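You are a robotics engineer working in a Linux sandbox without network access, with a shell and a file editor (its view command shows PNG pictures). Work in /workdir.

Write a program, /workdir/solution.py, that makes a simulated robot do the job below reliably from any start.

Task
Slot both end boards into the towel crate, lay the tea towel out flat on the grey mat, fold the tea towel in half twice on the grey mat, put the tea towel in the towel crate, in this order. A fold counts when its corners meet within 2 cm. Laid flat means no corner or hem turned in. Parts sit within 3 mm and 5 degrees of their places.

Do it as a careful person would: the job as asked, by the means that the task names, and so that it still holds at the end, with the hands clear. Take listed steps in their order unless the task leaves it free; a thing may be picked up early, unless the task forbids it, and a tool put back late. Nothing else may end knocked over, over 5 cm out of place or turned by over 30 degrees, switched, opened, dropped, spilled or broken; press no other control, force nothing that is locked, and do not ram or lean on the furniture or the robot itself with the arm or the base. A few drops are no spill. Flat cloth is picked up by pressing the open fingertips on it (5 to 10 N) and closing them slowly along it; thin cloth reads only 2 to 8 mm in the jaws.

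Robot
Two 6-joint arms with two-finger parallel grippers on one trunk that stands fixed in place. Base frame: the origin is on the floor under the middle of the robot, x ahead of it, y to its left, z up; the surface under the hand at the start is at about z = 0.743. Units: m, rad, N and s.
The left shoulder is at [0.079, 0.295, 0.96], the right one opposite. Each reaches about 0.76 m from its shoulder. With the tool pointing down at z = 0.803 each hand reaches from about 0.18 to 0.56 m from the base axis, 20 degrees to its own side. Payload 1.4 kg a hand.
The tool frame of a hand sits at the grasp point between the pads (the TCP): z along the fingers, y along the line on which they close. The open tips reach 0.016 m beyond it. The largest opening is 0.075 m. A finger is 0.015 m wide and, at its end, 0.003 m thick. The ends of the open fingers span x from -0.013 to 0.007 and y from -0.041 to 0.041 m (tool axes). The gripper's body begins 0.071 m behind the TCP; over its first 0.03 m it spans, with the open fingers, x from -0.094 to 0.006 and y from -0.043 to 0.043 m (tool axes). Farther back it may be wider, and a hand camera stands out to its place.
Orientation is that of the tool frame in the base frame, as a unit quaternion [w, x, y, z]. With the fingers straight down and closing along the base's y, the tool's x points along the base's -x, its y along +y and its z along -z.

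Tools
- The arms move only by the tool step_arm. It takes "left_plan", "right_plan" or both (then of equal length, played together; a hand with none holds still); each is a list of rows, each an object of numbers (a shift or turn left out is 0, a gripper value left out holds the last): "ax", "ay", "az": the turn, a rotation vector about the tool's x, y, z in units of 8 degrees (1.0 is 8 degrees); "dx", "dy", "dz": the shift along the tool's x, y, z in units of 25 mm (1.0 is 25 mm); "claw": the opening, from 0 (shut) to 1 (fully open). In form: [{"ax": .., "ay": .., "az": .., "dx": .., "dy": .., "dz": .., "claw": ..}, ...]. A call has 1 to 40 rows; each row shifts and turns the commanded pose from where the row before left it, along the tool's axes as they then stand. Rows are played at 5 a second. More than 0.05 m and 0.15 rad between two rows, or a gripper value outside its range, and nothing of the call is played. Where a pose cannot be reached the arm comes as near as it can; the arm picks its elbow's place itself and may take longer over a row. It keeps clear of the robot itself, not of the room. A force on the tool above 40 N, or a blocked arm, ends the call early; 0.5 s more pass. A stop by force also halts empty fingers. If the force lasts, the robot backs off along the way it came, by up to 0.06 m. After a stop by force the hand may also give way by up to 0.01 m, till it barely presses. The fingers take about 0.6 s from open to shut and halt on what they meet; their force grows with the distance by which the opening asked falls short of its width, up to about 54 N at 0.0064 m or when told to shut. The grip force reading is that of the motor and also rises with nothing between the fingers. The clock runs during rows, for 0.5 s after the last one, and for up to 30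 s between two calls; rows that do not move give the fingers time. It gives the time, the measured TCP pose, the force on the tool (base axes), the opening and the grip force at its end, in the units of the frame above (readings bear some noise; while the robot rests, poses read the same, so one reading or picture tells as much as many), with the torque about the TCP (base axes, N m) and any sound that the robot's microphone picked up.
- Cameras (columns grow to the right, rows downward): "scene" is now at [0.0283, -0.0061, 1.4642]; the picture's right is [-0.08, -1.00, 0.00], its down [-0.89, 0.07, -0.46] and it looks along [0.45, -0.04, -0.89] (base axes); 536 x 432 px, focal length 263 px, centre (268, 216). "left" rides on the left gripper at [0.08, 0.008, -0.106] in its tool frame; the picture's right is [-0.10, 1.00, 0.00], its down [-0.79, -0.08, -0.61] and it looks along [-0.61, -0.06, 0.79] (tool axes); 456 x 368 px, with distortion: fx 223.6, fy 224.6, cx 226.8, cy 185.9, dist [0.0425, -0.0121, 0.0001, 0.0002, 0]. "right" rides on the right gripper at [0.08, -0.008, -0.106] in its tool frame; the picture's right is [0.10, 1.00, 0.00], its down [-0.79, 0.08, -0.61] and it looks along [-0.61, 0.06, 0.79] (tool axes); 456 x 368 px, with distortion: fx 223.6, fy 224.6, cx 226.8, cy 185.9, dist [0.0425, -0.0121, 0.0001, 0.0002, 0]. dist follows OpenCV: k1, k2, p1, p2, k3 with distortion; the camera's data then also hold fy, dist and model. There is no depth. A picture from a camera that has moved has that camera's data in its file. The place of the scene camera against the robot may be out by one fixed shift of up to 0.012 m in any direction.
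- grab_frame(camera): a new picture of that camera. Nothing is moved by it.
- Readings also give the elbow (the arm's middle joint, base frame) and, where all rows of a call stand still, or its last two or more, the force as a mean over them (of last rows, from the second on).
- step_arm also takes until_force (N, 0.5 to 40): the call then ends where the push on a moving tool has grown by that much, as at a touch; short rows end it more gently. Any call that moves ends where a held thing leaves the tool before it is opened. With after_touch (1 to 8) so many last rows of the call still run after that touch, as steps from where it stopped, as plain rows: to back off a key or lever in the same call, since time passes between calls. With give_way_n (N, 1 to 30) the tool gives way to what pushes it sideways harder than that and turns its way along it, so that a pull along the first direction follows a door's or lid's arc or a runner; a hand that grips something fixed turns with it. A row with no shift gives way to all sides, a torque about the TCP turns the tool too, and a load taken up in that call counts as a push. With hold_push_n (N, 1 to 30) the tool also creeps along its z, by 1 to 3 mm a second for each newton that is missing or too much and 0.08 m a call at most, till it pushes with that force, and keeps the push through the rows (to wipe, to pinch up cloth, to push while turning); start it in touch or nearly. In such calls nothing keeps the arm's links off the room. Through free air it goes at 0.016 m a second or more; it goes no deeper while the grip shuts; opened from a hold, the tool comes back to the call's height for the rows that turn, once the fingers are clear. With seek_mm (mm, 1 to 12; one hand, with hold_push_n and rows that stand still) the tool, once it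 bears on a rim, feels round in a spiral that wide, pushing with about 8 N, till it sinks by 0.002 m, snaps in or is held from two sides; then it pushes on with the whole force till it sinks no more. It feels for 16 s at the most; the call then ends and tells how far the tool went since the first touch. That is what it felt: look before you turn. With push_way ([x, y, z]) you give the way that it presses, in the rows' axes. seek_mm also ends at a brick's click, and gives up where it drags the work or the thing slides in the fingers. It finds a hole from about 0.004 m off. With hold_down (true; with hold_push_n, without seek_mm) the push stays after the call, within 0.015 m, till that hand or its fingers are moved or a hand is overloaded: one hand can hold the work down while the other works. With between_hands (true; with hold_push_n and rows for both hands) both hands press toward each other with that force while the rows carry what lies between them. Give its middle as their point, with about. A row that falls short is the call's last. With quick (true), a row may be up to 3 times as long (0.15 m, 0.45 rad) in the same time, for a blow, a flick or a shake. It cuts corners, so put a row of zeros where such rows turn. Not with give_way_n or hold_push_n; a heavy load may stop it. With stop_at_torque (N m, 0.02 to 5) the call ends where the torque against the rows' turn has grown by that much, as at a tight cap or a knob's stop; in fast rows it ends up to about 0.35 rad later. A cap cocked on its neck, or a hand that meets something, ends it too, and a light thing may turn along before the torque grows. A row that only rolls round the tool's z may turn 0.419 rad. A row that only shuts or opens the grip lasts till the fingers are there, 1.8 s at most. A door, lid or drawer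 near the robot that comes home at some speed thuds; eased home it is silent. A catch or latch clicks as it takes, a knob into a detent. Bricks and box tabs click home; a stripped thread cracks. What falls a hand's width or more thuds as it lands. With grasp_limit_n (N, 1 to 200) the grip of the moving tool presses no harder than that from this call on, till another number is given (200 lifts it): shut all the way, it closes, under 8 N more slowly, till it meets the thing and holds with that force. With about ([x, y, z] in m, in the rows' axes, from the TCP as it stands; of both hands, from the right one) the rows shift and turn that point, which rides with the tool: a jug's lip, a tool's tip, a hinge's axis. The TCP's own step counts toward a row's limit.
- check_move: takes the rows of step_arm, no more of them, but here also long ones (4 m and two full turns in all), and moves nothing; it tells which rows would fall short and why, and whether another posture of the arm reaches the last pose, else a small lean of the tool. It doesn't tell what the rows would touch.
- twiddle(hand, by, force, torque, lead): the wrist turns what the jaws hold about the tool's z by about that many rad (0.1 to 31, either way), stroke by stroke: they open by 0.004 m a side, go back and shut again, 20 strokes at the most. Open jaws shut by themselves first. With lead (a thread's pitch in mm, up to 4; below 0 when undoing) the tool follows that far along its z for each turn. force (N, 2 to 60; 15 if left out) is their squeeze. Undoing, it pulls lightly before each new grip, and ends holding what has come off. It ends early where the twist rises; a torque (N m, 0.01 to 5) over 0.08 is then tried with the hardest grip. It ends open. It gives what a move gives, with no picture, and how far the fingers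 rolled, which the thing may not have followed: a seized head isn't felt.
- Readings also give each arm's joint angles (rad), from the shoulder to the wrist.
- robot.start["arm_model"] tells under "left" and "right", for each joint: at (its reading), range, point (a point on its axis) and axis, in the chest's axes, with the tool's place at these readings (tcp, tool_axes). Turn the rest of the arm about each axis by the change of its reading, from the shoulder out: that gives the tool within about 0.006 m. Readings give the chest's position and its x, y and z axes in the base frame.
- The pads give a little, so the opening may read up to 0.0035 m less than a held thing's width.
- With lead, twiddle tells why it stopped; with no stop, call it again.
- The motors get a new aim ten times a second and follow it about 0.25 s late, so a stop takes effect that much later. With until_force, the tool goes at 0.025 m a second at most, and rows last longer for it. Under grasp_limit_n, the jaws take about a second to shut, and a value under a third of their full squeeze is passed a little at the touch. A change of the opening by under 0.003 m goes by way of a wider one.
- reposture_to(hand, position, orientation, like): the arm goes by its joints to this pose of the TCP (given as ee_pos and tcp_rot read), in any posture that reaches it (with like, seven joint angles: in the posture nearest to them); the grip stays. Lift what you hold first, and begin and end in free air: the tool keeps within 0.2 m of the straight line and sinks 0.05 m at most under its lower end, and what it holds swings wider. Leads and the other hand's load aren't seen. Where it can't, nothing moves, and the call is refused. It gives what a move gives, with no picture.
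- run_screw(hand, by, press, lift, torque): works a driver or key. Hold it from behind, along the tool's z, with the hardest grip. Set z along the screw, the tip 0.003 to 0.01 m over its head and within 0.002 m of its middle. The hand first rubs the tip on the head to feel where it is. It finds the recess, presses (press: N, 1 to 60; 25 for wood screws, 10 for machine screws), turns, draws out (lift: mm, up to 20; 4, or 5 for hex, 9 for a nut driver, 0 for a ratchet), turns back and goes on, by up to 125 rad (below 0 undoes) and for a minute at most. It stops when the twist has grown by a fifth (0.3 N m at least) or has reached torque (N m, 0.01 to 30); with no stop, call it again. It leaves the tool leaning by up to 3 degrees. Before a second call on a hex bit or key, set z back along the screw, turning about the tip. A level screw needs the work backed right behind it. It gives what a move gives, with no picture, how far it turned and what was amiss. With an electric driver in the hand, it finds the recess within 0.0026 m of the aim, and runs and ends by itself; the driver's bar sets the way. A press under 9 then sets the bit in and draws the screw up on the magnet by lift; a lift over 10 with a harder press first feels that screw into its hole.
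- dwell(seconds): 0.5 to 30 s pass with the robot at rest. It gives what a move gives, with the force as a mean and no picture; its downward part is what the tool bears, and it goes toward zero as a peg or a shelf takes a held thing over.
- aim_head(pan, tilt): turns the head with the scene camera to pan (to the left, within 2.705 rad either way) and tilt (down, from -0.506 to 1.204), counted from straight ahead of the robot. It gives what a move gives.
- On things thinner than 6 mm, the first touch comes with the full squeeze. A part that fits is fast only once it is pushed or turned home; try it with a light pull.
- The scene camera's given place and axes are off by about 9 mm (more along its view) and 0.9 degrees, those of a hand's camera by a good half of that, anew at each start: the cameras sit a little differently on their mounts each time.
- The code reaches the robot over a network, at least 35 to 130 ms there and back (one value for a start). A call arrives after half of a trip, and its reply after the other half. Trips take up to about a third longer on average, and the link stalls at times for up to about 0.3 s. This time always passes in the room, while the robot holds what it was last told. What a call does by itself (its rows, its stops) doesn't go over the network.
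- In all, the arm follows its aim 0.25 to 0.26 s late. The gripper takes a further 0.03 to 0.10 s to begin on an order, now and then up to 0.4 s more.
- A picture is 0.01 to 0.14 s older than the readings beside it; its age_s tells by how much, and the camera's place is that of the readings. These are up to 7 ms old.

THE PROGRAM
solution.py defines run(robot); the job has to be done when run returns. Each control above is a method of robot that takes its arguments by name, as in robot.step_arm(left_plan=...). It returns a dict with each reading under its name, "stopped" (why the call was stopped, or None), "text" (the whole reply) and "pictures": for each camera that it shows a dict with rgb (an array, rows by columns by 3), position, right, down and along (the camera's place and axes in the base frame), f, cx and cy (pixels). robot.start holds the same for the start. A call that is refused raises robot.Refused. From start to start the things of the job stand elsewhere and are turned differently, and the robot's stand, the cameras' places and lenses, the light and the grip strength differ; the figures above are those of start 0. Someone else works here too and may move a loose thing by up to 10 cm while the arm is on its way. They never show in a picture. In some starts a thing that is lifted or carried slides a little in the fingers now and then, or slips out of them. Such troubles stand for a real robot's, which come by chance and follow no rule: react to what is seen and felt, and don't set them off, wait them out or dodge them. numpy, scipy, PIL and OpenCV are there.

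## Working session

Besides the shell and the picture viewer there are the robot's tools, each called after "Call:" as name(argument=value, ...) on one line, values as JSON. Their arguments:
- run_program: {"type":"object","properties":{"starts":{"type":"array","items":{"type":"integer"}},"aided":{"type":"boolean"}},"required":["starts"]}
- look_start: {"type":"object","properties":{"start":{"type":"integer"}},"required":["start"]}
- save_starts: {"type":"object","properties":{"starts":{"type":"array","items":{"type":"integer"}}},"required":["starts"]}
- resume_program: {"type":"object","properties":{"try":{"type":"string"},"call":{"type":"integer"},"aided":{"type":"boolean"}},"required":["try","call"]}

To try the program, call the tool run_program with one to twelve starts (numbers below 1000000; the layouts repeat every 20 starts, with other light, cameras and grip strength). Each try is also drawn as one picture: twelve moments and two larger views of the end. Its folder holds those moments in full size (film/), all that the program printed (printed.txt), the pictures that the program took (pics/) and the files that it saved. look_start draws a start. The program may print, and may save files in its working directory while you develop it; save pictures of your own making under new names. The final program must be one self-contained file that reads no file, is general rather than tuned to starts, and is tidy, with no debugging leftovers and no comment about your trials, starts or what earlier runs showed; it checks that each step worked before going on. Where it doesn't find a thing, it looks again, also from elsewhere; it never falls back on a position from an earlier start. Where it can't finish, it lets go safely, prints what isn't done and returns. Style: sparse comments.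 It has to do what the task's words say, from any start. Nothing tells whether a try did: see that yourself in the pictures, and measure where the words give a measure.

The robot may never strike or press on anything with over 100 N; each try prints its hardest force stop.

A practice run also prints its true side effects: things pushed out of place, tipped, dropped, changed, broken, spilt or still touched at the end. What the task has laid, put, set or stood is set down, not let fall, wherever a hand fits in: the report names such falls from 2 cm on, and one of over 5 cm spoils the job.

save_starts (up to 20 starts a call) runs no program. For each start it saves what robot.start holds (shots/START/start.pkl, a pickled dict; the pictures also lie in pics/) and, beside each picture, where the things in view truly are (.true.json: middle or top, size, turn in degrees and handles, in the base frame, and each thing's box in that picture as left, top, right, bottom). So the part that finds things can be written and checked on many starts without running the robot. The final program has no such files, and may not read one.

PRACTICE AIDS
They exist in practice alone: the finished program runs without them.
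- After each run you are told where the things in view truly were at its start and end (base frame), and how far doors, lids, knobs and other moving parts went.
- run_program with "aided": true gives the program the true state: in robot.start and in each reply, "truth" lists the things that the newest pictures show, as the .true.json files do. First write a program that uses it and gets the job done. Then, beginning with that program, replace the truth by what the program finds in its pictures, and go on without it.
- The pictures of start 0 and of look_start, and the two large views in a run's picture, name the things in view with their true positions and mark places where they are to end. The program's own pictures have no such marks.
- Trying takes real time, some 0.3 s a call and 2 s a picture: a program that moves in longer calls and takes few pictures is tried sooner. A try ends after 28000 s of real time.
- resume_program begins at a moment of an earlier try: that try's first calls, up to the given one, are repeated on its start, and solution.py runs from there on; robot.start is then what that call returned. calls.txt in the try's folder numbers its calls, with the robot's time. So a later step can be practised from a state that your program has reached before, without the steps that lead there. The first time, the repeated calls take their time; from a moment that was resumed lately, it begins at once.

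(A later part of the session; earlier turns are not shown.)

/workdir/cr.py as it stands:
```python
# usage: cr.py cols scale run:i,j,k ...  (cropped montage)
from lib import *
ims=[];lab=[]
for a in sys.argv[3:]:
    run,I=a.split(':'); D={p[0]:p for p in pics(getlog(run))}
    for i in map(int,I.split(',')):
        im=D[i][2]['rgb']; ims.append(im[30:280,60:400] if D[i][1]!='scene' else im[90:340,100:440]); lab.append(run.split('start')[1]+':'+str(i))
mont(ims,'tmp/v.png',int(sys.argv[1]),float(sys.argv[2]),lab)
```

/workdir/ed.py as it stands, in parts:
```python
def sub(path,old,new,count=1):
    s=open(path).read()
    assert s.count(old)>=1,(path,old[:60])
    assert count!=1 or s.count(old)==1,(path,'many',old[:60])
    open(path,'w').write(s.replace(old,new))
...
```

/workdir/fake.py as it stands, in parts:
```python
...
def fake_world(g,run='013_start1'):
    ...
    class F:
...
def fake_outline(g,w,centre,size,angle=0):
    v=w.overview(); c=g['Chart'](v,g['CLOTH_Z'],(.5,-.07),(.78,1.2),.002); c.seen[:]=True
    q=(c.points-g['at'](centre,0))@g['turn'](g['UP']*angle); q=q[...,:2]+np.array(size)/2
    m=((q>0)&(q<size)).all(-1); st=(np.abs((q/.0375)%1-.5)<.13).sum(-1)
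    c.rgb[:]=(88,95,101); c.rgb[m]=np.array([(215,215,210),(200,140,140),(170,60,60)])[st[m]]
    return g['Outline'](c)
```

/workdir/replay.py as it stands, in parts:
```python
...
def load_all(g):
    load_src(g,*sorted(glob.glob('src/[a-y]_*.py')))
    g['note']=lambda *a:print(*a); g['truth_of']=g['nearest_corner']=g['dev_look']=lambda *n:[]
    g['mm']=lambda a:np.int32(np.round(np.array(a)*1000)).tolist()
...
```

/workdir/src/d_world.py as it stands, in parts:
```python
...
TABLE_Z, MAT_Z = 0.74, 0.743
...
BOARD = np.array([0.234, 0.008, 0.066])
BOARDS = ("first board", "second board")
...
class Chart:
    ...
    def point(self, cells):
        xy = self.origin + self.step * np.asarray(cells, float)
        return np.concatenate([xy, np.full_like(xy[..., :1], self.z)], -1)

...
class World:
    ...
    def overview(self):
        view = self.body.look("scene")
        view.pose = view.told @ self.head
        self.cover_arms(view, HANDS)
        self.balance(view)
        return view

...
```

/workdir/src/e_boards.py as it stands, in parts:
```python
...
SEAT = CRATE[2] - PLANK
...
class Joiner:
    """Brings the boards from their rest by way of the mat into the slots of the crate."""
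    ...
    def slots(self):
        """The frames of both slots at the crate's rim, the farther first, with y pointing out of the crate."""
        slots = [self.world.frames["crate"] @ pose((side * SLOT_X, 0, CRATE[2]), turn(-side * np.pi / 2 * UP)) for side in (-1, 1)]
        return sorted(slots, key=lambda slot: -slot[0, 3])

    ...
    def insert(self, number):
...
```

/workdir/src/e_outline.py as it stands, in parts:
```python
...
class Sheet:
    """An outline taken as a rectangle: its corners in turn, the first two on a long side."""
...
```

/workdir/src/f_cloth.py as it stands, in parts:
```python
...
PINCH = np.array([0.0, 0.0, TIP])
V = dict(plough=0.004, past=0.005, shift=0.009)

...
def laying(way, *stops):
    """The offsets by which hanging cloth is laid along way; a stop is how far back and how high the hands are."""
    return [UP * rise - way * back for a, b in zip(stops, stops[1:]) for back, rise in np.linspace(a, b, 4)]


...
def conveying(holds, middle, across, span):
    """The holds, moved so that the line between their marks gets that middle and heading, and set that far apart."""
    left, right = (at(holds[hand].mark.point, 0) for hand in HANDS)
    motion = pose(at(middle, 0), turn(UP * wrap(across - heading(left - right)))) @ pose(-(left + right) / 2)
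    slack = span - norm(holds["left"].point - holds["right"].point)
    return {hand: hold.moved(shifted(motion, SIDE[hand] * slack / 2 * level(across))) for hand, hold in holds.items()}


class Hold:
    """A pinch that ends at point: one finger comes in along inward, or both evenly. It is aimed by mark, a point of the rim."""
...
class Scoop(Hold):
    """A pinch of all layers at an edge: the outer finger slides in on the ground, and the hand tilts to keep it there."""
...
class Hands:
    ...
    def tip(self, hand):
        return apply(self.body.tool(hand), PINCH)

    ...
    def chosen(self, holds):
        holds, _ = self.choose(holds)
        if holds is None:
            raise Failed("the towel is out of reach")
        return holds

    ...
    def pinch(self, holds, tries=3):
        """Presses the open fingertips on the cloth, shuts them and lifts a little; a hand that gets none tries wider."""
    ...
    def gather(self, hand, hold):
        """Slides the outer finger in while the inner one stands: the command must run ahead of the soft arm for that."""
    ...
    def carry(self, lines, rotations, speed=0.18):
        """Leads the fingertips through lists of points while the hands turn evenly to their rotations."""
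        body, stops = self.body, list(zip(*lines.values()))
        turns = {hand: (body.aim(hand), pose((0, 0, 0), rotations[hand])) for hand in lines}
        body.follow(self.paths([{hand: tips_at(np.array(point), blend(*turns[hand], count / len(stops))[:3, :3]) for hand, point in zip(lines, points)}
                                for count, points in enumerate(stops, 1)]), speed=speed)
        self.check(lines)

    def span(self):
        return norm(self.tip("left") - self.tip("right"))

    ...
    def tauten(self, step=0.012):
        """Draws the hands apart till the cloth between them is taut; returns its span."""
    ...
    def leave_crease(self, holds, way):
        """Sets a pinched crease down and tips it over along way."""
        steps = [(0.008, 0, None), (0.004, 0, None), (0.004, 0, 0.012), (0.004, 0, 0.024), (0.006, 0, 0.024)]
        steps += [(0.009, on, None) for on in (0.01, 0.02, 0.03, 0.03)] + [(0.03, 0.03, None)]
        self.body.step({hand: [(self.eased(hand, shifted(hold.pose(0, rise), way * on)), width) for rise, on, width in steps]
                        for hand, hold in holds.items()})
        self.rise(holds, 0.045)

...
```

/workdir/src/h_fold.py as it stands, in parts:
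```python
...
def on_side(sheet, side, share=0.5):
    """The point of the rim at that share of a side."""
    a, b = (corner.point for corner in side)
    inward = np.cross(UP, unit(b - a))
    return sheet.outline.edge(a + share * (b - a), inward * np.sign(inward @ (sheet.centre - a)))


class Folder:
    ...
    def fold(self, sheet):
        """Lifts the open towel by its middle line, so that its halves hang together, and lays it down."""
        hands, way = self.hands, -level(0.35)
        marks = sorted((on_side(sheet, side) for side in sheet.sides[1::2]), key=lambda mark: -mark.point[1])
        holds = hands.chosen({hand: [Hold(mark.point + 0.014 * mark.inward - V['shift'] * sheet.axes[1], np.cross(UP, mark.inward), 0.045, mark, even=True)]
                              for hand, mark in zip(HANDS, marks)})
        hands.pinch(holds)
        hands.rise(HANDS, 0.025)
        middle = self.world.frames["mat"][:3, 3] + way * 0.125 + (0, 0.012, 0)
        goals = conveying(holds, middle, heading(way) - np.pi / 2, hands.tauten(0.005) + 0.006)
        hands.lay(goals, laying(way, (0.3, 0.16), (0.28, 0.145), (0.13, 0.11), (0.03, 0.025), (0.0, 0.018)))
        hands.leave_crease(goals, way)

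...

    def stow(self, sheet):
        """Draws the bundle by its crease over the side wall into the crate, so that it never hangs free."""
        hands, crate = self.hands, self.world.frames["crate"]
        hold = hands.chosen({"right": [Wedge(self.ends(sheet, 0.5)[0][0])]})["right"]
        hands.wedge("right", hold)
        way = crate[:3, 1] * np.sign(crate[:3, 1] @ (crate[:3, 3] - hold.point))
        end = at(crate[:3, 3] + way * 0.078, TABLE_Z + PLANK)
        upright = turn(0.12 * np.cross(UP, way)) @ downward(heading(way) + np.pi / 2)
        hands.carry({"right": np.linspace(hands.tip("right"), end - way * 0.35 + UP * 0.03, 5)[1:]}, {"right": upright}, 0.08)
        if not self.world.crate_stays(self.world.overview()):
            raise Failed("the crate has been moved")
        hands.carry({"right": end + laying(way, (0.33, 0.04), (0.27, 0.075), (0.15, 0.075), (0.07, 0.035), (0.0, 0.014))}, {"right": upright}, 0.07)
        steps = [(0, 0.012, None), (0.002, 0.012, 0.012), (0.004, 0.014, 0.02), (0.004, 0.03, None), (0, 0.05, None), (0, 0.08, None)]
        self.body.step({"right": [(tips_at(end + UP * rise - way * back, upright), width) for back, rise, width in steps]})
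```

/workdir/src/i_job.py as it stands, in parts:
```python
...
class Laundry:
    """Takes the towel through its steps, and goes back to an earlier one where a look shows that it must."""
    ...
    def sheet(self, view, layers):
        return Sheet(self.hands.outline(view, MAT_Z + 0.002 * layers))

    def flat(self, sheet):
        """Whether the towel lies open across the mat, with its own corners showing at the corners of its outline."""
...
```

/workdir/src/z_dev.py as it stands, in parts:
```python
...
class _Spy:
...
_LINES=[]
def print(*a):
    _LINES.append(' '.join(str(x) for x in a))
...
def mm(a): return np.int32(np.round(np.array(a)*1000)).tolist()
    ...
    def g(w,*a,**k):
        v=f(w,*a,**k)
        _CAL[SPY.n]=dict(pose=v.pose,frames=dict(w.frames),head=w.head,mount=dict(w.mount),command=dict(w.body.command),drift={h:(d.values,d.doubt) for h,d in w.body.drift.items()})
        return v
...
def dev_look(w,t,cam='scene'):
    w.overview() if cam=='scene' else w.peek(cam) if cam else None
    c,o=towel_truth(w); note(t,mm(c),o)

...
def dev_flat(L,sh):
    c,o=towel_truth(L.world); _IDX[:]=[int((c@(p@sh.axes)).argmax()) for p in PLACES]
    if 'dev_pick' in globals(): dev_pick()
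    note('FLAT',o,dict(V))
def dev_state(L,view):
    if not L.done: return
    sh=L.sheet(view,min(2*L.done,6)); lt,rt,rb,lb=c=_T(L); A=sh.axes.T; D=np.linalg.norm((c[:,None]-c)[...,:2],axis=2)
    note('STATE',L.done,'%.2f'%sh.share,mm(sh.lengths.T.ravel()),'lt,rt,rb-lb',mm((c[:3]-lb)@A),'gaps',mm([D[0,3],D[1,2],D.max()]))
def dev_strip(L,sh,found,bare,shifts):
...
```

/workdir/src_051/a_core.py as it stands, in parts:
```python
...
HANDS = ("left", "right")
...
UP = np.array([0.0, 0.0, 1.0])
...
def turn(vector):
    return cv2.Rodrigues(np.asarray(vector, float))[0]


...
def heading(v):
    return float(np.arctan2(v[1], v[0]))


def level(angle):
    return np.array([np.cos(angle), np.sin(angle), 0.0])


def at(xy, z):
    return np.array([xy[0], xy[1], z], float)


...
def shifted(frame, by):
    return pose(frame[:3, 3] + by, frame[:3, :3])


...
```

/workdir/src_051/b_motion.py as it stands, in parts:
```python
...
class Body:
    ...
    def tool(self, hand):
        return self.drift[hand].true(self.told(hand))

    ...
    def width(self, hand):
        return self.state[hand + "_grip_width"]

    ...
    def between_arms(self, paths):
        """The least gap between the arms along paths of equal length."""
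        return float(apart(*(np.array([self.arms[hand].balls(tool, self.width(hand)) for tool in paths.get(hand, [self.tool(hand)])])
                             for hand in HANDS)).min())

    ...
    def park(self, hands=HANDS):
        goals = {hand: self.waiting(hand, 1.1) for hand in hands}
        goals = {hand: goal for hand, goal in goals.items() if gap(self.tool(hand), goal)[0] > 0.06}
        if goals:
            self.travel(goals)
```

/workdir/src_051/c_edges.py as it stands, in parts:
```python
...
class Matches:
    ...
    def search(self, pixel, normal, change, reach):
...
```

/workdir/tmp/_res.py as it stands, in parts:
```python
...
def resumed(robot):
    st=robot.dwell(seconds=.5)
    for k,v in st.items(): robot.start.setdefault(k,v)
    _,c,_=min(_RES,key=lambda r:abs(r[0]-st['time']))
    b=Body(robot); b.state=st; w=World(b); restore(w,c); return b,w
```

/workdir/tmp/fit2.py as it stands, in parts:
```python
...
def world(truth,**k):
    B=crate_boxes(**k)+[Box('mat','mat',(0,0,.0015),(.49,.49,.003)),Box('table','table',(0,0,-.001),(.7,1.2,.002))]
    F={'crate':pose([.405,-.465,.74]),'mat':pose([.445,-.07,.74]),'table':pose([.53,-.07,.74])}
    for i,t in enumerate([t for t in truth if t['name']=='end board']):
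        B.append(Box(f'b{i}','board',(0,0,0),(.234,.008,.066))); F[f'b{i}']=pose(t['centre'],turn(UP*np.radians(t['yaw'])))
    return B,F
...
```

```bash
cd /workdir && cat > tmp/sum.py <<'E'
import sys,re
for r in sys.argv[1:]:
    out=[]
    for l in open(r+'/out.txt'):
        m=re.match(r'\[(\d+) (\d+)s\] (\S+) ?(.*)',l)
        if not m: continue
        n,t,k,x=m.groups()
        if k=='look':
            a=x.split(); q=''.join(str(min(9,int(float(v)*10))) for v in re.search(r'\[(.*?)\]',x)[1].split(',')); out.append(f"|{n}:{a[0][1:] if a[0][0]=='0' else a[0]}"+(f" q{q}" if float(a[0])>.6 else '')+(f" d{a[-1]}" if float(a[0])>.95 else ''))
        elif k=='BOARDS': out.append('B'+t)
        elif k=='relay': out.append('to' if x=='True' else 'aw')
        elif k=='neighbours': out.append('nb' if x!='[]' else 'n0')
        elif k=='hang': out.append('h'+x[2:4])
        elif k=='taut' and float(x.split()[1])<.35: out.append('s'+x.split()[1][2:4])
        elif k=='failed' and out: out.append('F('+x[4:26]+')')
        elif k=='FLAT': out.append('FLAT')
        elif k=='STATE': g=re.search(r'gaps \[(\d+), (\d+), (\d+)',x); out.append('S'+x[0]+(f'({g[1]},{g[2]})' if int(g[3])>300 else f'({g[3]})'))
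    print(r.split('start')[1],' '.join(out))
E
python3 tmp/sum.py runs/052_*
```

```text
100 B181 |114:.23 h44 nb s34 |153:.98 q0088 d26 aw |169:1.04 q9096 d18 aw |185:1.04 q8088 d22 aw |201:1.03 q9088 d19 to s31 |221:.94 q8698 aw |237:1.03 q9789 d13 FLAT S1(6,11) S2(25) |269:.27 h33 s12 F(t hand out of reach, a) |290:.20 h27 s15 |311:.19 h25 s17 |332:.21 h40 |355:.50 h46 |378:.52 h52 s34 |399:.51 h42 |422:.39 h40 s32 |445:.43 h51 s34 |466:.50 h45 nb s30
101 B188 |117:.23 h43 s33 |142:.29 h49 s32 |164:.58 h37 s31 |188:.62 q0608 h55 |212:.53 h45 nb s34 |250:.86 q6287 aw |266:1.03 q9857 d7 FLAT S1(4,4) S2(25) |302:.26 h10 F(towel is no longer whe) |325:.16 h47 s32 |351:.51 h38 s34 |376:.43 h44 nb s34 |415:.68 q5479 aw |433:1.00 q9007 d19 to s33 |454:.97 q7278 d18 aw |470:1.00 q6189 d14 FLAT S1(3,11)
102 B183 |104:.23 h48 |128:.58 h33 s34 |154:.88 q0789 aw |176:1.05 q9796 d3 FLAT S1(6,6) S2(19) |209:.27 h51 s33 |231:.47 h47 nb s32 |268:.74 q0038 aw |285:1.03 q8668 d10 FLAT S1(4,6) S2(68) |319:.28 h30 s15 F(ped in row 24 (left ha) |340:.15 h17 F(towel is out of reach) |355:.17 F(towel is no longer whe) |361:.17 h24 s23 |383:.43 h50 nb s34 |422:.88 q7580 aw s34 |445:1.03 q9840 d8 FLAT
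103 B172 |105:.23 h48 nb |145:.48 h49 nb s34 |183:.87 q9179 aw |199:1.05 q9898 d2 FLAT S1(21,8) S2(27) |230:.26 h26 s18 |252:.30 h42 n0 |278:.51 h48 nb s32 |316:.83 q0076 aw F(towel is no longer whe) |328:.80 q0004 to s33 |344:.81 q0820 aw s31 |360:.98 q0960 d21 to s33 |374:.89 q7808 to |391:.90 q9354 aw |407:1.03 q8058 d11 aw |423:1.02 q8049 d12 FLAT S1(4,4) S2(35) |454:.28 h21 s08 F(ped in row 23 (left ha) |480:.20 h53 nb
104 B180 |107:.23 h46 nb |146:.52 h48 nb s34 |184:.87 q3076 aw |200:1.05 q9976 d3 FLAT S1(20,7) S2(19) S3(22)
105 B183 |116:.23 h29 s31 |140:.51 h42 nb s33 |179:.49 aw |198:.48 h54 nb s32 |240:.87 q0348 aw |256:1.01 q8977 d24 to |272:1.02 q8836 d9 aw |288:1.02 q7969 d23 to |304:1.02 q6858 d11 aw |320:1.02 q6762 d19 to |336:.96 q6835 d28 aw |354:.99 q9888 d28 aw |370:.98 q7864 d27 to |387:.94 q7808 h50 nb s34 |424:.79 q5074 aw s32 |440:.97 q8143 d23 to s33 |461:.99 q5035 d26 aw |477:1.00 q8040 d18 to |493:.96 q2088 d27 aw |508:1.01 q7009 d17 to s34
106 B198 |122:.23 h42 |146:.74 q0295 aw s32 |164:.87 q0898 aw s31 |180:.84 q0880 to s28 |196:.78 q0580 aw s28 |212:.87 q0880 h48 n0 |237:.30 h39 nb s29 |279:.63 q7039 aw s28 |296:.92 q9708 to s32 |311:.90 q9659 aw F(towel is no longer whe) |323:.87 q8709 to s32 |339:.93 q6400 to s31 |355:.96 q7804 d33 aw F(towel is no longer whe) |367:.90 q5704 to s31 |383:.98 q8007 d27 aw s28 |404:.96 q5707 d23 to s32 |419:.91 q8009 h49 nb s34 |457:.42 h37 |481:.56 h41 nb s33
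107 B176 |107:.24 h45 s34 |132:.49 h50 nb s34 |170:.89 q2288 aw |187:1.05 q9767 d5 FLAT S1(6,4) S2(19) |222:.28 h41 |247:.32 h44 |272:.33 h43 nb |309:.87 q3057 aw |325:1.05 q0609 d9 FLAT S1(15,34) S2(24) |359:.28 h49 s34 |383:.37 h45 s30 |406:.35 h38 nb s34 |444:.58 h54 n0 |469:.56 h48 s34
108 B258 |164:.23 h47 |190:.38 h35 |214:.75 q0018 aw s33 |236:.95 q9078 aw s33 |257:1.02 q9697 d8 FLAT S1(6,4) S2(27) |290:.27 h45 F(towel is out of reach) |305:.22 h38 s33 |330:.27 h56 nb |369:.85 q3058 aw |385:1.04 q9775 d6 FLAT S1(4,4) S2(37) |419:.27 h27 s19 |442:.38 h42 nb s33 |479:.84 q0177 aw F(towel is no longer whe) |496:.82 q6600 to |514:.96 q0847 d37 aw s34
109 B188 |110:.23 h45 nb |149:.47 h52 nb s33 |187:.87 q4069 aw |204:1.04 q9908 d11 to |225:.99 q0816 d16 aw |242:1.03 q8809 d17 to s34 |263:1.00 q8818 d11 to |279:1.02 q2808 d10 aw s33 |295:.98 q8907 d35 to |311:1.01 q1026 d17 aw |333:1.01 q8276 d13 FLAT S1(9,44) |350:.54 aw |371:.56 h46 nb |409:.84 q1279 aw |425:1.03 q0967 d13 aw s34 |446:1.00 q0877 d22 aw |462:1.03 q0839 d11 to s34 |478:.99 q5639 d17 aw
110 B190 |116:.23 h47 nb |156:.61 q7660 h51 nb s34 |194:.42 h42 n0 |221:.33 h49 |246:.46 h51 nb s34 |283:.56 h54 nb s32 |320:.97 q6069 d18 aw s34 |341:.98 q6909 d26 to s34 |363:1.03 q6509 d8 aw |381:1.04 q8896 d6 FLAT S1(8,1) S2(49) S3(57)
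111 B282 |161:.22 h46 s32 |186:.28 h29 s28 |210:.29 h39 nb s34 |251:.73 q0068 aw |269:1.02 q7569 d20 aw |291:1.06 q8487 d5 FLAT S1(56,25) S2(214) |325:.32 h36 nb |363:.67 q2095 aw |380:1.05 q8877 d5 FLAT S1(10,3) S2(45) |412:.27 h39 |438:.43 h50 nb s34 |475:.88 q2064 aw |497:1.05 q8786 d5 FLAT
```

```bash
cd /workdir && for r in runs/052_*; do echo $r | cut -c15-; grep -E "FLAT|STATE [23]|bundle|scooped|wedged|in crate" $r/out.txt | sed -e "s/'past': 0.005, //; s/lt,rt,rb-lb//; s/, /,/g; s/ [0-9]*s\]/]/; s/'//g" | cut -c1-150; done
```

```text
100
[237] FLAT 0.99 {plough: 0.006,shift: 0.01}
[265] scooped 418 0
[269] STATE 2 0.26 [206,236,170,142]  [[-4,3],[16,-1],[-9,-7]] gaps [5,25,25]
[269] bundle seen [-29,-4] 0.92 past [-7,-8] | seen [6,40] 0.81 past [3,43] | err [-4,1] bottom err [-1,-1]
101
[266] FLAT 0.99 {plough: 0.006,shift: 0.006}
[298] scooped 421 0
[302] STATE 2 0.26 [201,239,169,147]  [[-5,1],[21,0],[7,-8]] gaps [5,16,25]
[302] bundle seen [-52,-4] 0.95 past [-20,-3] | seen [6,10] 0.81 past [6,9] | err [-31,3] bottom err [0,-2]
[470] FLAT 0.96 {plough: 0.003,shift: 0.01}
102
[176] FLAT 0.99 {plough: 0.003,shift: 0.006}
[205] scooped 421 0
[209] STATE 2 0.27 [204,232,170,151]  [[-6,5],[12,0],[-3,-3]] gaps [8,15,19]
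[209] bundle seen [-16,-1] 0.87 past [-2,-2] | seen [5,20] 0.93 past [5,20] | err [-2,2] bottom err [3,-5]
[285] FLAT 0.98 {plough: 0.003,shift: 0.01}
[315] scooped 420 0
[319] STATE 2 0.28 [198,225,173,164]  [[3,3],[13,6],[-56,4]] gaps [4,68,68]
[319] bundle seen [-27,-4] 0.91 past [-19,3] | seen [-19,9] 0.97 past [-24,7] | err [40,1] bottom err [1,-2]
[445] FLAT 0.98 {plough: 0.006,shift: 0.01}
103
[199] FLAT 1.0 {plough: 0.006,shift: 0.01}
[226] scooped 421 0
[230] STATE 2 0.25 [206,216,167,139]  [[-9,18],[1,15],[-20,-3]] gaps [20,27,27]
[230] bundle seen [-38,3] 0.97 past [-30,-16] | seen [5,-3] 0.85 past [5,-5] | err [-19,2] bottom err [0,-3]
[423] FLAT 0.98 {plough: 0.006,shift: 0.01}
[450] scooped 418 0
[454] STATE 2 0.28 [225,235,169,151]  [[4,2],[28,-2],[-7,-5]] gaps [4,35,35]
[454] bundle seen [-42,-3] 0.95 past [-18,-11] | seen [-2,-4] 0.96 past [25,-1] | err [-5,-1] bottom err [3,4]
104
[200] FLAT 1.0 {plough: 0.003,shift: 0.01}
[228] scooped 421 0
[232] STATE 2 0.26 [210,227,168,153]  [[-6,18],[6,12],[-5,10]] gaps [19,10,19]
[232] bundle seen [-11,-9] 0.97 past [4,-10] | seen [8,18] 0.86 past [8,17] | err [1,-5] bottom err [-2,-4]
[236] wedged 0.0037 42
[242] STATE 3 0.26 [213,218,163,153]  [[-7,12],[-1,7],[-19,11]] gaps [13,18,22]
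[242] in crate [-62,-8]
105
106
107
[187] FLAT 1.0 {plough: 0.003,shift: 0.006}
[218] scooped 420 0
[222] STATE 2 0.27 [210,229,171,155]  [[-9,5],[6,8],[-13,5]] gaps [10,19,19]
[222] bundle seen [-20,-3] 0.92 past [-11,1] | seen [1,4] 0.93 past [-2,8] | err [-1,-1] bottom err [6,-2]
[325] FLAT 1.0 {plough: 0.006,shift: 0.01}
[355] scooped 420 0
[359] STATE 2 0.27 [224,222,165,157]  [[12,5],[11,3],[19,-14]] gaps [13,19,24]
[359] bundle seen [-6,-27] 0.97 past [-1,-23] | seen [-3,20] 0.87 past [5,28] | err [-3,-2] bottom err [5,1]
108
[257] FLAT 0.98 {plough: 0.003,shift: 0.01}
[286] scooped 421 0
[290] STATE 2 0.27 [217,222,171,138]  [[-8,9],[18,3],[15,-2]] gaps [12,6,27]
[290] bundle seen [-1,-9] 0.96 past [16,-13] | seen [-1,-2] 0.91 past [15,13] | err [0,-5] bottom err [7,-4]
[385] FLAT 0.99 {plough: 0.006,shift: 0.006}
[415] scooped 418 0
[419] STATE 2 0.27 [193,231,172,149]  [[-8,6],[28,-3],[20,-5]] gaps [10,8,37]
[419] bundle seen [-2,-6] 0.96 past [24,-12] | seen [-6,-3] 0.84 past [-17,-5] | err [1,-4] bottom err [5,-4]
109
[333] FLAT 0.96 {plough: 0.006,shift: 0.01}
110
[381] FLAT 0.99 {plough: 0.003,shift: 0.01}
[410] scooped 420 0
[414] STATE 2 0.26 [203,209,171,167]  [[3,7],[-35,1],[-46,2]] gaps [7,12,49]
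[414] bundle seen [2,-1] 0.91 past [2,0] | seen [4,12] 0.88 past [3,7] | err [52,7] bottom err [1,2]
[418] wedged 0.0065 43
[424] STATE 3 0.26 [214,214,168,153]  [[-7,11],[-48,3],[-57,7]] gaps [13,9,57]
[424] in crate [-60,-9]
111
[291] FLAT 1.0 {plough: 0.003,shift: 0.01}
[321] scooped 422 0
[325] STATE 2 0.32 [209,261,187,141]  [[-25,51],[5,38],[-208,49]] gaps [57,213,214]
[380] FLAT 0.99 {plough: 0.006,shift: 0.01}
[408] scooped 420 0
[412] STATE 2 0.27 [215,222,167,156]  [[2,10],[-32,-19],[-24,3]] gaps [10,23,45]
[412] bundle seen [-20,-11] 0.85 past [-19,-10] | seen [-3,11] 0.91 past [-4,11] | err [8,-3] bottom err [0,0]
[497] FLAT 0.98 {plough: 0.006,shift: 0.01}
```

```bash
cd /workdir && cat tmp/looks.py | head -30; ./py tmp/looks.py 5 1.0 "STATE 2" $(cd runs; ls -d 052_*)
```

```text
# usage: looks.py cols scale tag run...   rectified scene pictures at notes with that tag
from replay import *
import re
load_all(globals()); note=lambda *a:None
ims=[];lab=[]
for run in sys.argv[4:]:
    L,b,w,goto=rebuild(globals(),run)
    for l in open(f'runs/{run}/out.txt'):
        m=re.match(r'\[(\d+) \d+s\] (%s)'%sys.argv[3],l)
        if not m: continue
        i=int(m[1])
        while L[i][0]!='grab_frame' or L[i][1]['camera']!='scene': i-=1
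        v=goto(i); ch=Chart(v,CLOTH_Z,w.frames['mat'][:3,3],(.52,.62),.002)
        ims.append(np.uint8(ch.rgb.clip(0,255))[::-1,::-1].copy()); lab.append(run.split('start')[1]+':'+str(i))
mont(ims,'tmp/v.png',int(sys.argv[1]),float(sys.argv[2]),lab)
```

View /workdir/tmp/v.png

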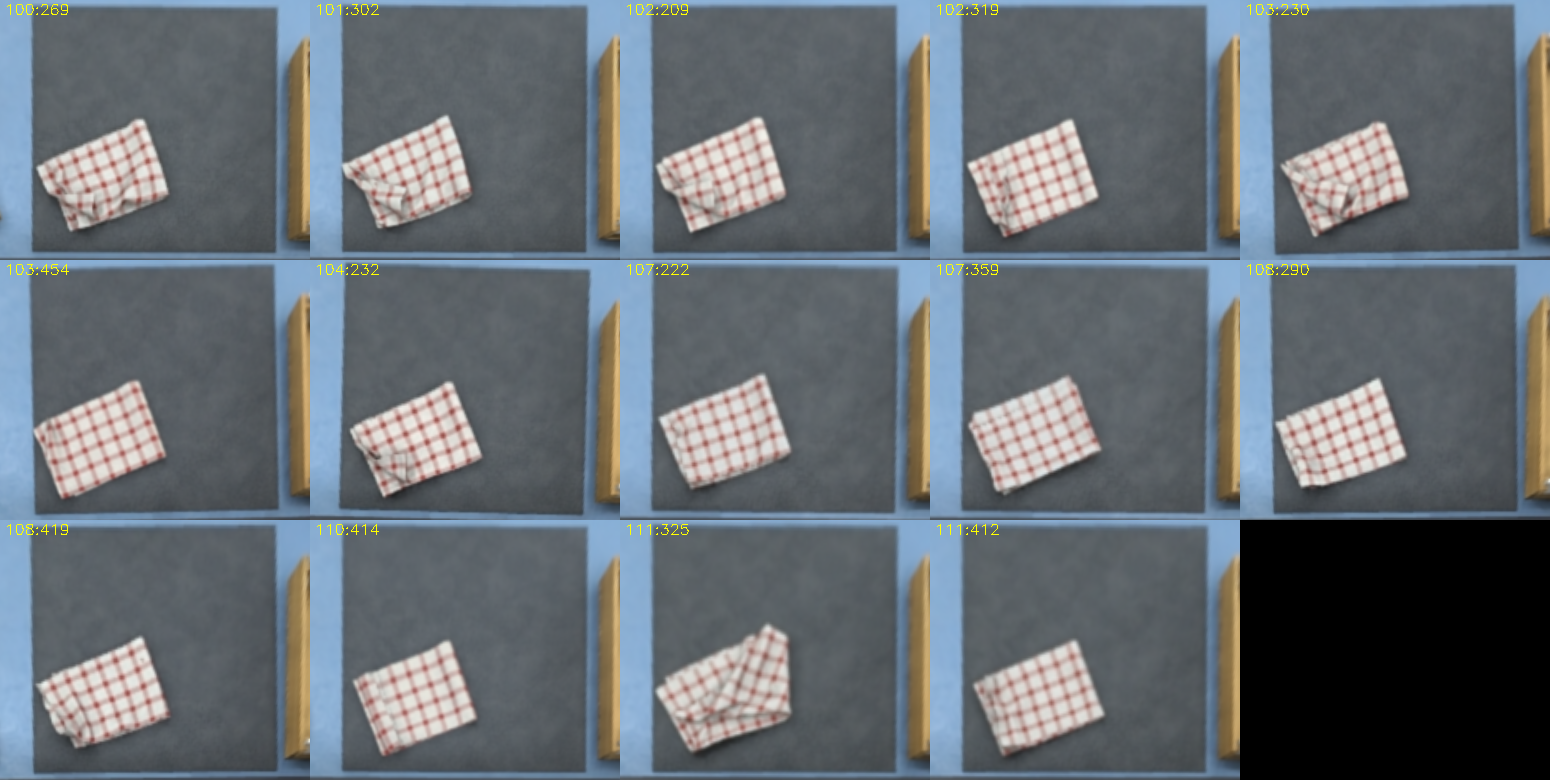

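```bash
cd /workdir && ls runs/030*/ ; for r in runs/0{19,2?,3?}_start1; do [ -f $r/out.txt ] && { echo "$r $(awk '{print $3}' $r/out.txt | uniq | grep -v -E '^(taut|gather|hanging)$' | head -14 | tr '\n' ' ')"; }; done; ls tmp/x*.py; ls -d src_*; grep -h '"""' src_040/h_fold.py
```

```text
calls.txt
cals.pkl
film
film.png
log.pkl
out.txt
pics
printed.txt
solution.py
runs/019_start1 pinch left pinch failed left pinch left pinch left pinch right pinch right pinch 
runs/023_start1 0.2 0.6 0.35 0.2 0.35 0.6 
runs/024_start1 start lay  line  line w.peek('right') line  line  line  in 
runs/025_start1 start lay pinch leading FOLD2 pinch lifted count,  line widths[hand])  line  
runs/026_start1 start pinch moved lay pinch scooped leading FOLD2 pinch scooped lifted STOWED 
runs/028_start1 0 0.014 0 
runs/029_start1 start lay pinch FOLD1 lay pinch scooped leading FOLD2 pinch scooped lifted STOWED 
runs/030_start1 start lay pinch FOLD1 lay pinch scooped leading FOLD2 
runs/031_start1 start lay pinch FOLD1 lay pinch scooped leading FOLD2 
runs/032_start1 start layouts lay pinch FOLD1 turning pinch scooped apex over goal FOLD2 
runs/034_start1 start layouts lay pinch FOLD1 turning pinch scooped apex over goal release FOLD2 
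runs/035_start1 start pinch apex goal FOLD1 pinch scooped apex goal FOLD2 
runs/036_start1 start pinch apex goal release FOLD1 pinch scooped apex goal release FOLD2 
runs/037_start1 start pinch skimmed laid FOLD1 pinch scooped goal release FOLD2 pinch scooped lifted STOWED 
runs/038_start1 start pinch skimmed laid FOLD1 pinch scooped goal release FOLD2 [-1, [0, [2, [10, 
runs/039_start1 start pinch skimmed laid FOLD1 scooped goal release FOLD2 scooped wall over in STOWED 
tmp/x1.py
tmp/x10.py
tmp/x10b.py
tmp/x11.py
tmp/x2.py
tmp/x3.py
tmp/x4.py
tmp/x5.py
tmp/x6.py
tmp/x7.py
tmp/x8.py
tmp/x9.py
tmp/x_common.py
src_040
src_043
src_051
    """The point of the rim at that share of a side."""
    """Folds the towel lengthwise, turns one end of the strip over onto the other and stows the bundle."""
        """Lifts the open towel by its middle line, so that its halves hang together, and lays it down."""
        """Brings one end of the strip onto the other."""
        """Hangs the bundle from its crease and draws it over the far board, which brushes its open end back, into the crate."""
```

```bash
cd /workdir && cat mkres; cat tmp/x_common.py | head -20; grep -n "_RES\|_CAL0" runs/042_start1/solution.py | cut -c1-80 | head -3; cat tmp/x9.py | head -20; cat allp.sh; head -3 runs/042_start1/calls.txt | cut -c1-100; grep -c . runs/018_start1/calls.txt; python3 -c "
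import pickle; print(sorted(pickle.load(open('runs/018_start1/cals.pkl','rb')))[-12:])"
```

```text
#!/usr/bin/env python3
# usage: mkres tmp/xN.py run:call ...   (embeds the calibrations of those moments)
import sys,pickle,subprocess,numpy as np
def L(x):
    if isinstance(x,dict): return {k:L(v) for k,v in x.items()}
    if isinstance(x,(tuple,list)): return [L(v) for v in x]
    return x.tolist() if isinstance(x,np.ndarray) else x
out=[]
for a in sys.argv[2:]:
    r,n=a.split(':'); n=int(n); C=pickle.load(open(f'runs/{r}/cals.pkl','rb')); log=pickle.load(open(f'runs/{r}/log.pkl','rb'))
    st=[o for _,_,o in log[:n+1] if 'left_ee_pos' in o][-1]
    out.append((st['time'],L(C[n]),{k:L(v) for k,v in st.items() if k not in('pictures','truth','text','arm_model')}))
open('tmp/_res.py','w').write('\n_RES='+repr(out)+'''
def resumed(robot):
    st=robot.dwell(seconds=.5)
    for k,v in st.items(): robot.start.setdefault(k,v)
    _,c,_=min(_RES,key=lambda r:abs(r[0]-st['time']))
    b=Body(robot); b.state=st; w=World(b); restore(w,c); return b,w
''')
subprocess.run(['./mkall','tmp/_res.py',sys.argv[1]])

r=np.radians
PINCH=np.array([0.004,0,TIP])
def tip_pose(p,R): return pose(p-R@PINCH,R)
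def mm(a): return np.int32(np.round(np.array(a)*1000)).tolist()
class X:
    def __init__(s,robot):
        s.b=Body(robot); s.w=World(s.b); s.robot=robot
    def towel(s): return [t for t in SPY.truth if t['name']=='tea towel'][0]
    def corners(s): return np.array(s.towel()['own_corners'])
    def tip(s,h): return apply(s.b.tool(h),PINCH)
    def rep(s,tag,*hs):
        note(tag,*[(h[0],mm(s.tip(h)),s.b.force(h).tolist(),s.b.width(h)) for h in hs],mm(s.corners()),s.towel()['lies_open'])
    def A(s,h,p,yaw=None,lean=0,toward=None):
        yaw=s.b.arms[h].bearing(p) if yaw is None else yaw
        return s.b.in_reach(h,tip_pose(np.array(p,float),downward(yaw,lean,toward)),PINCH)
    def stance(s,h,p,yaws,pref=0.):
        a=s.b.arms[h]; best=None; o=s.b.arms[OTHER[h]].balls(s.b.tool(OTHER[h]),0.01)
        for yaw in yaws:
            for lean in r(np.arange(-25,41,5)):
2000:_RES=[(488.9, {'pose': [[-0.0011458107957707032, -0.8855053266797303, 0.464
2004:    _,c,_=min(_RES,key=lambda r:abs(r[0]-st['time']))

def run(robot):
    import os
    b,w=resumed(robot); H=Hands(w); F=Folder(H); rng=np.random.default_rng(list(os.urandom(4))); pick=lambda *a:float(rng.choice(a))
    T=lambda:towel_truth(w)[0]
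    def sheet(t):
        b.park(); sh=Sheet(H.outline()); c=towel_truth(w)[0]; u=unit(sh.corners[1].point-sh.corners[0].point); v=np.cross(UP,u); m=c.mean(0)-sh.centre
        print('!',SPY.n,t,'%.2f'%sh.share,mm(sh.lengths.T.ravel()),mm((c-c.mean(0))@np.array([u*np.sign(u@m),v*np.sign(v@m),UP]).T),'spread',mm(max(norm((p-q)[:2]) for p in c for q in c))); return sh
    def fix(sh,hand,top,others,ground):
        c=T(); H.inspect({hand:c[top]+.025*unit(sh.centre-c[top])},.19+.04*(ground>.75)); shift=at(c[others].mean(0)-c[top],0)
        if .007<norm(shift)<.045:
            k=min(sh.corners,key=lambda k:norm(k.point-c[top]))
            H.stroke(hand,at(c[top],MAT_Z)+.04*k.inward,shift,ground); H.inspect({hand:c[top]+.025*unit(sh.centre-c[top])},.19+.04*(ground>.75)); note('moved',mm(T()-c))
    sh=sheet('start')
    if sh.share>.5:
        c=T(); L,R=sorted(([0,1],[2,3]),key=lambda p:-c[p[0],1]); (lb,lt),(rb,rt)=(sorted(p,key=lambda i:c[i,0]) for p in (L,R)); print('! order from top',rb,rt,lt,lb)
        F.fold(sh); sh=sheet('FOLD1')
        fix(sh,'left',lt,[lb],.746); fix(sh,'right',rt,[rb],.746); sh=sheet('FIX1')
        F.fold_again(sh); sh=sheet('FOLD2')
        fix(sh,'left',rb,[lb,lt,rt],.749); sh=sheet('FIX2')
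#!/bin/bash
# allp.sh cols scale run [from [to]]
I=$(awk -v a=${4:-0} -v b=${5:-99999} 'BEGIN{}{print}' /dev/null; python3 -c "
import pickle
L=pickle.load(open('runs/$3/log.pkl','rb'))
print(','.join(str(i) for i,(n,k,o) in enumerate(L) if n=='grab_frame' and ${4:-0}<=i<=${5:-99999}))")
./py cr.py $1 $2 $3:$I
1 3.5 s step_arm
2 4.6 s aim_head
3 4.7 s grab_frame
332
[296, 299, 303, 305, 306, 308, 313, 315, 320, 322, 327, 332]
```

```bash
cd /workdir && cat > tmp/x12.py <<'E'

def run(robot):
    b,w=resumed(robot); J=Joiner(w); La=Laundry(w,J); H=La.hands; F=La.folder
    def state(done):
        La.done=done; b.park(); v=w.overview(); dev_state(La,v); print('!',_LINES[-1]); return La.sheet(v,2*done)
    b.park(); sh=La.sheet(w.overview(),1); La.flat(sh); dev_flat(La,sh)
    F.fold(sh); sh=state(1)
    side=min(sh.sides[::2],key=lambda s:s[0].point[0]+s[1].point[0]); mark=on_side(sh,side)
    hold=H.chosen({'right':[Hold(mark.point+.008*mark.inward,np.cross(UP,mark.inward),.055,mark,even=True)]})['right']
    H.pinch({'right':hold}); print('!',b.width('right'),hold.sides,hold.rotation[:,2].round(2))
    way=level(-np.pi/2); goal=at(hold.point,MAT_Z); goal[1]=w.frames['mat'][1,3]-.08
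    for z in (.07,.14,.22):
        H.carry({'right':[hold.point+UP*z]},{'right':hold.rotation},.1); dev_look(w,'up')
    for stops in (((.3,.22),(.29,.2),(.18,.165)),((.18,.165),(.1,.09)),((.1,.09),(.03,.025),(0,.018))):
        H.carry({'right':goal+laying(way,*stops)},{'right':hold.rotation},.1); dev_look(w,'lay')
    hold.point=goal+UP*.004; H.leave_crease({'right':hold},way); state(2)
E
sed -i 's/hands, way = self.hands, -level(0.35)/hands, way = self.hands, -level(V["slant"])/' src/h_fold.py; sed -i 's/^V = dict(/V = dict(slant=0.0, /' src/f_cloth.py; ./mkres tmp/x12.py 018_start1:257
```

```text
(no output)
```

Call:
resume_program(try="018_start1", call=257, aided=true)

```text
start 1: the program ran to its end; ended at 557 s after 39 calls; force stops 0; side effects: none; picture: runs/053_start1/film.png
truly, at the start (base frame, m): end board middle [0.223, 0.329, 0.778], turned -82.0 degrees; end board middle [0.273, 0.336, 0.778], turned -82.0 degrees; tea towel middle [0.498, 0.309, 0.759], its own corners [[0.451, 0.386, 0.741], [0.403, 0.274, 0.741], [0.595, 0.3, 0.741], [0.554, 0.376, 0.741]], 24% lying open; grey mat top [0.445, -0.07, 0.743], turned -90.0 degrees; towel crate top [0.405, -0.465, 0.748], turned -90.0 degrees; board rest middle [0.248, 0.332, 0.75], turned -82.0 degrees
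truly, at the end (base frame, m): end board middle [0.234, -0.469, 0.781], turned 90.0 degrees; end board middle [0.564, -0.473, 0.781], turned -90.0 degrees; tea towel middle [0.316, -0.028, 0.759], its own corners [[0.336, 0.083, 0.746], [0.333, 0.085, 0.745], [0.322, 0.073, 0.744], [0.319, 0.081, 0.744]], 22% lying open; grey mat top [0.445, -0.07, 0.743], turned -90.0 degrees; towel crate top [0.4, -0.47, 0.748], turned -91.0 degrees; board rest middle [0.247, 0.332, 0.75], turned -82.0 degrees; towel crate middle [0.4, -0.47, 0.77], turned -91.0 degrees
! [18 527s] STATE 1 0.52 [441, 436, 158, 161] lt,rt,rb-lb [[1, 2], [-432, 6], [-433, 2]] gaps [2, 4, 434]
! 0.0014 (-1,) [ 0.09 -0.   -1.  ]
! [39 557s] STATE 2 0.22 [204, 149, 157, 145] lt,rt,rb-lb [[3, -1], [0, -17], [8, -15]] gaps [4, 9, 17]
wall 114 cpu 3
```

```bash
cd /workdir; ./allp.sh 4 0.7 053_start1 15
```

```text
(no output)
```

View /workdir/tmp/v.png

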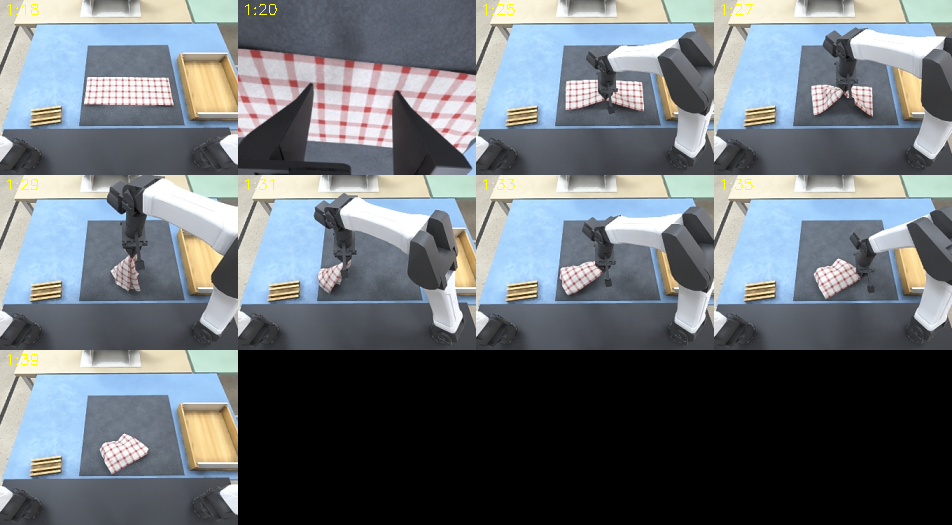

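```bash
cd /workdir && cat > tmp/e.py <<'E'
from ed import *
H='src/h_fold.py'
sub(H,'''    def stow(''','''    def fold_across(self, strip):
        """Lifts the strip by its middle, one hand on the crease and one on the hems, and lays it down."""
        hands, body = self.hands, self.body
        crease, hems = sorted((on_side(strip, side) for side in strip.sides[::2]), key=lambda mark: mark.point[0])
        near = hands.chosen({"left": [Hold(crease.point + 0.01 * crease.inward, np.cross(UP, crease.inward), 0.045, crease, even=True)]})["left"]
        hands.pinch({"left": near})
        near.rotation = turn(V['lean'] * np.cross(level(V['to']), UP)) @ near.rotation
        hands.carry({"left": [near.point + UP * 0.02]}, {"left": near.rotation})
        dev_look(self.world, 'near')
        far = hands.chosen({"right": [Scoop(hems)]})["right"]
        hands.gather("right", far)
        dev_look(self.world, 'far', 'right')
        holds, way = {"left": near, "right": far}, level(V['slant2'] - np.pi / 2)
        hands.carry({"left": [near.point + UP * 0.07], "right": [far.point - 0.025 * far.inward + UP * 0.07]}, {hand: hold.rotation for hand, hold in holds.items()}, 0.1)
        dev_look(self.world, 'up')
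        middle = self.world.frames["mat"][:3, 3] + (-0.07, -0.03, 0)
        goals = conveying(holds, middle, heading(way) - np.pi / 2, hands.tauten(0.004) + 0.006)
        rotations = {hand: goal.rotation for hand, goal in goals.items()}
        for stops in (((0.1, 0.14), (0.15, 0.23), (0.33, 0.22)), ((0.32, 0.205), (0.19, 0.17)), ((0.19, 0.17), (0.03, 0.025), (0.0, 0.018))):
            hands.carry({hand: goal.point + laying(way, *stops) for hand, goal in goals.items()}, rotations, 0.12)
            dev_look(self.world, 'lay')
        hands.leave_crease(goals, way)

    def stow(''')
sub('src/f_cloth.py','V = dict(slant=0.0, ','V = dict(slant=-0.2, slant2=-0.4, lean=0.5, to=-0.7, ')
E
python3 -c "import sys;sys.path.insert(0,'.');exec(open('tmp/e.py').read())"
cat > tmp/t72.py <<'E'
from fake import *
load_all(globals()); note=lambda *a:None; towel_truth=lambda w:(np.zeros((4,3)),0)
L,b,w,goto,R=fake_world(globals(),sys.argv[1]); m=w.frames['mat'][:3,3]; J=Joiner(w)
for p,s in zip(BOARDS,J.slots()): w.frames[p]=shifted(s,UP*(BOARD[2]/2-SEAT))
La=Laundry(w,J); H,S,F=La.hands,La.spreader,La.folder; H.aim=lambda *a:None; H.tauten=lambda *a:H.span()
fo=lambda c,*a:fake_outline(globals(),w,m[:2]+c,*a)
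def dev_look(w,t,*a): print('  ',t,*[(mm(H.tip(h)),b.tool(h)[:3,2].round(1).tolist()) for h in HANDS],round(b.between_arms({}),3))
for V['slant'] in map(float,sys.argv[2:]):
  print(V)
  try:
    b.park(); F.fold(Sheet(fo((0,.01),(.3,.44)))); a=V['slant']; b.park(); F.fold_across(Sheet(fo(-.048*level(a)[:2]+(0,.012),(.154,.44),a)))
  except Failed as e: print('FAILED',e)
E
./py tmp/t72.py 040_start12 -0.2 -0.4
```

```text
{'slant': -0.2, 'slant2': -0.4, 'lean': 0.5, 'to': -0.7, 'plough': 0.004, 'past': 0.005, 'shift': 0.009}
   near ([351, -36, 763], [0.4, -0.3, -0.8]) ([191, -559, 954], [-0.0, 0.0, -1.0]) 0.391
  arms close approach gather fold_across 0.009
  arms close gather fold_across <module> 0.009
  arms close gather fold_across <module> 0.007
  arms close gather fold_across <module> 0.003
  arms close gather fold_across <module> -0.001
  arms close gather fold_across <module> -0.001
  arms close gather fold_across <module> -0.021
   far ([351, -36, 763], [0.4, -0.3, -0.8]) ([423, -50, 764], [-0.2, 0.1, -1.0]) -0.003
  arms close carry fold_across <module> -0.021
   up ([351, -36, 813], [0.5, -0.3, -0.8]) ([456, -57, 813], [-0.1, 0.1, -1.0]) 0.028
   lay ([446, 235, 963], [0.5, -0.4, -0.8]) ([550, 192, 963], [0.5, 0.7, -0.5]) 0.032
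   lay ([392, 107, 913], [0.5, -0.4, -0.8]) ([496, 63, 913], [0.2, 0.4, -0.9]) 0.023
  arms close carry fold_across <module> -0.005
   lay ([318, -68, 761], [0.3, -0.4, -0.9]) ([422, -112, 761], [0.0, 0.1, -1.0]) 0.011Traceback (most recent call last):
  File "/workdir/tmp/t72.py", line 11, in <module>
    b.park(); F.fold(Sheet(fo((0,.01),(.3,.44)))); a=V['slant']; b.park(); F.fold_across(Sheet(fo(-.048*level(a)[:2]+(0,.012),(.154,.44),a)))
                                                                           ~~~~~~~~~~~~~^^^^^^^^^^^^^^^^^^^^^^^^^^^^^^^^^^^^^^^^^^^^^^^^^^^^^
  File "src/h_fold.py", line 69, in fold_across
    hands.leave_crease(goals, way)
    ~~~~~~~~~~~~~~~~~~^^^^^^^^^^^^
  File "src/f_cloth.py", line 355, in leave_crease
    self.body.step({hand: [(self.eased(hand, shifted(hold.pose(0, rise), way * on)), width) for rise, on, width in steps]
    ~~~~~~~~~~~~~~^^^^^^^^^^^^^^^^^^^^^^^^^^^^^^^^^^^^^^^^^^^^^^^^^^^^^^^^^^^^^^^^^^^^^^^^^^^^^^^^^^^^^^^^^^^^^^^^^^^^^^^
                    for hand, hold in holds.items()})
                    ^^^^^^^^^^^^^^^^^^^^^^^^^^^^^^^^^
  File "src/b_motion.py", line 102, in step
    reason = self.play(rows, **options)
  File "src/b_motion.py", line 82, in play
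    self.state = self.robot.step_arm(**{hand + "_plan": plan for hand, plan in rows.items()}, **options)
                 ~~~~~~~~~~~~~~~~~~~^^^^^^^^^^^^^^^^^^^^^^^^^^^^^^^^^^^^^^^^^^^^^^^^^^^^^^^^^^^^^^^^^^^^
  File "/workdir/fake.py", line 23, in step_arm
    if g['apart'](*B).min()<.01: print('  arms close',*[sys._getframe(k).f_code.co_name for k in (4,5,6)],g['apart'](*B).min().round(3))
                                                        ~~~~~~~~~~~~~^^^
ValueError: call stack is not deep enough
```

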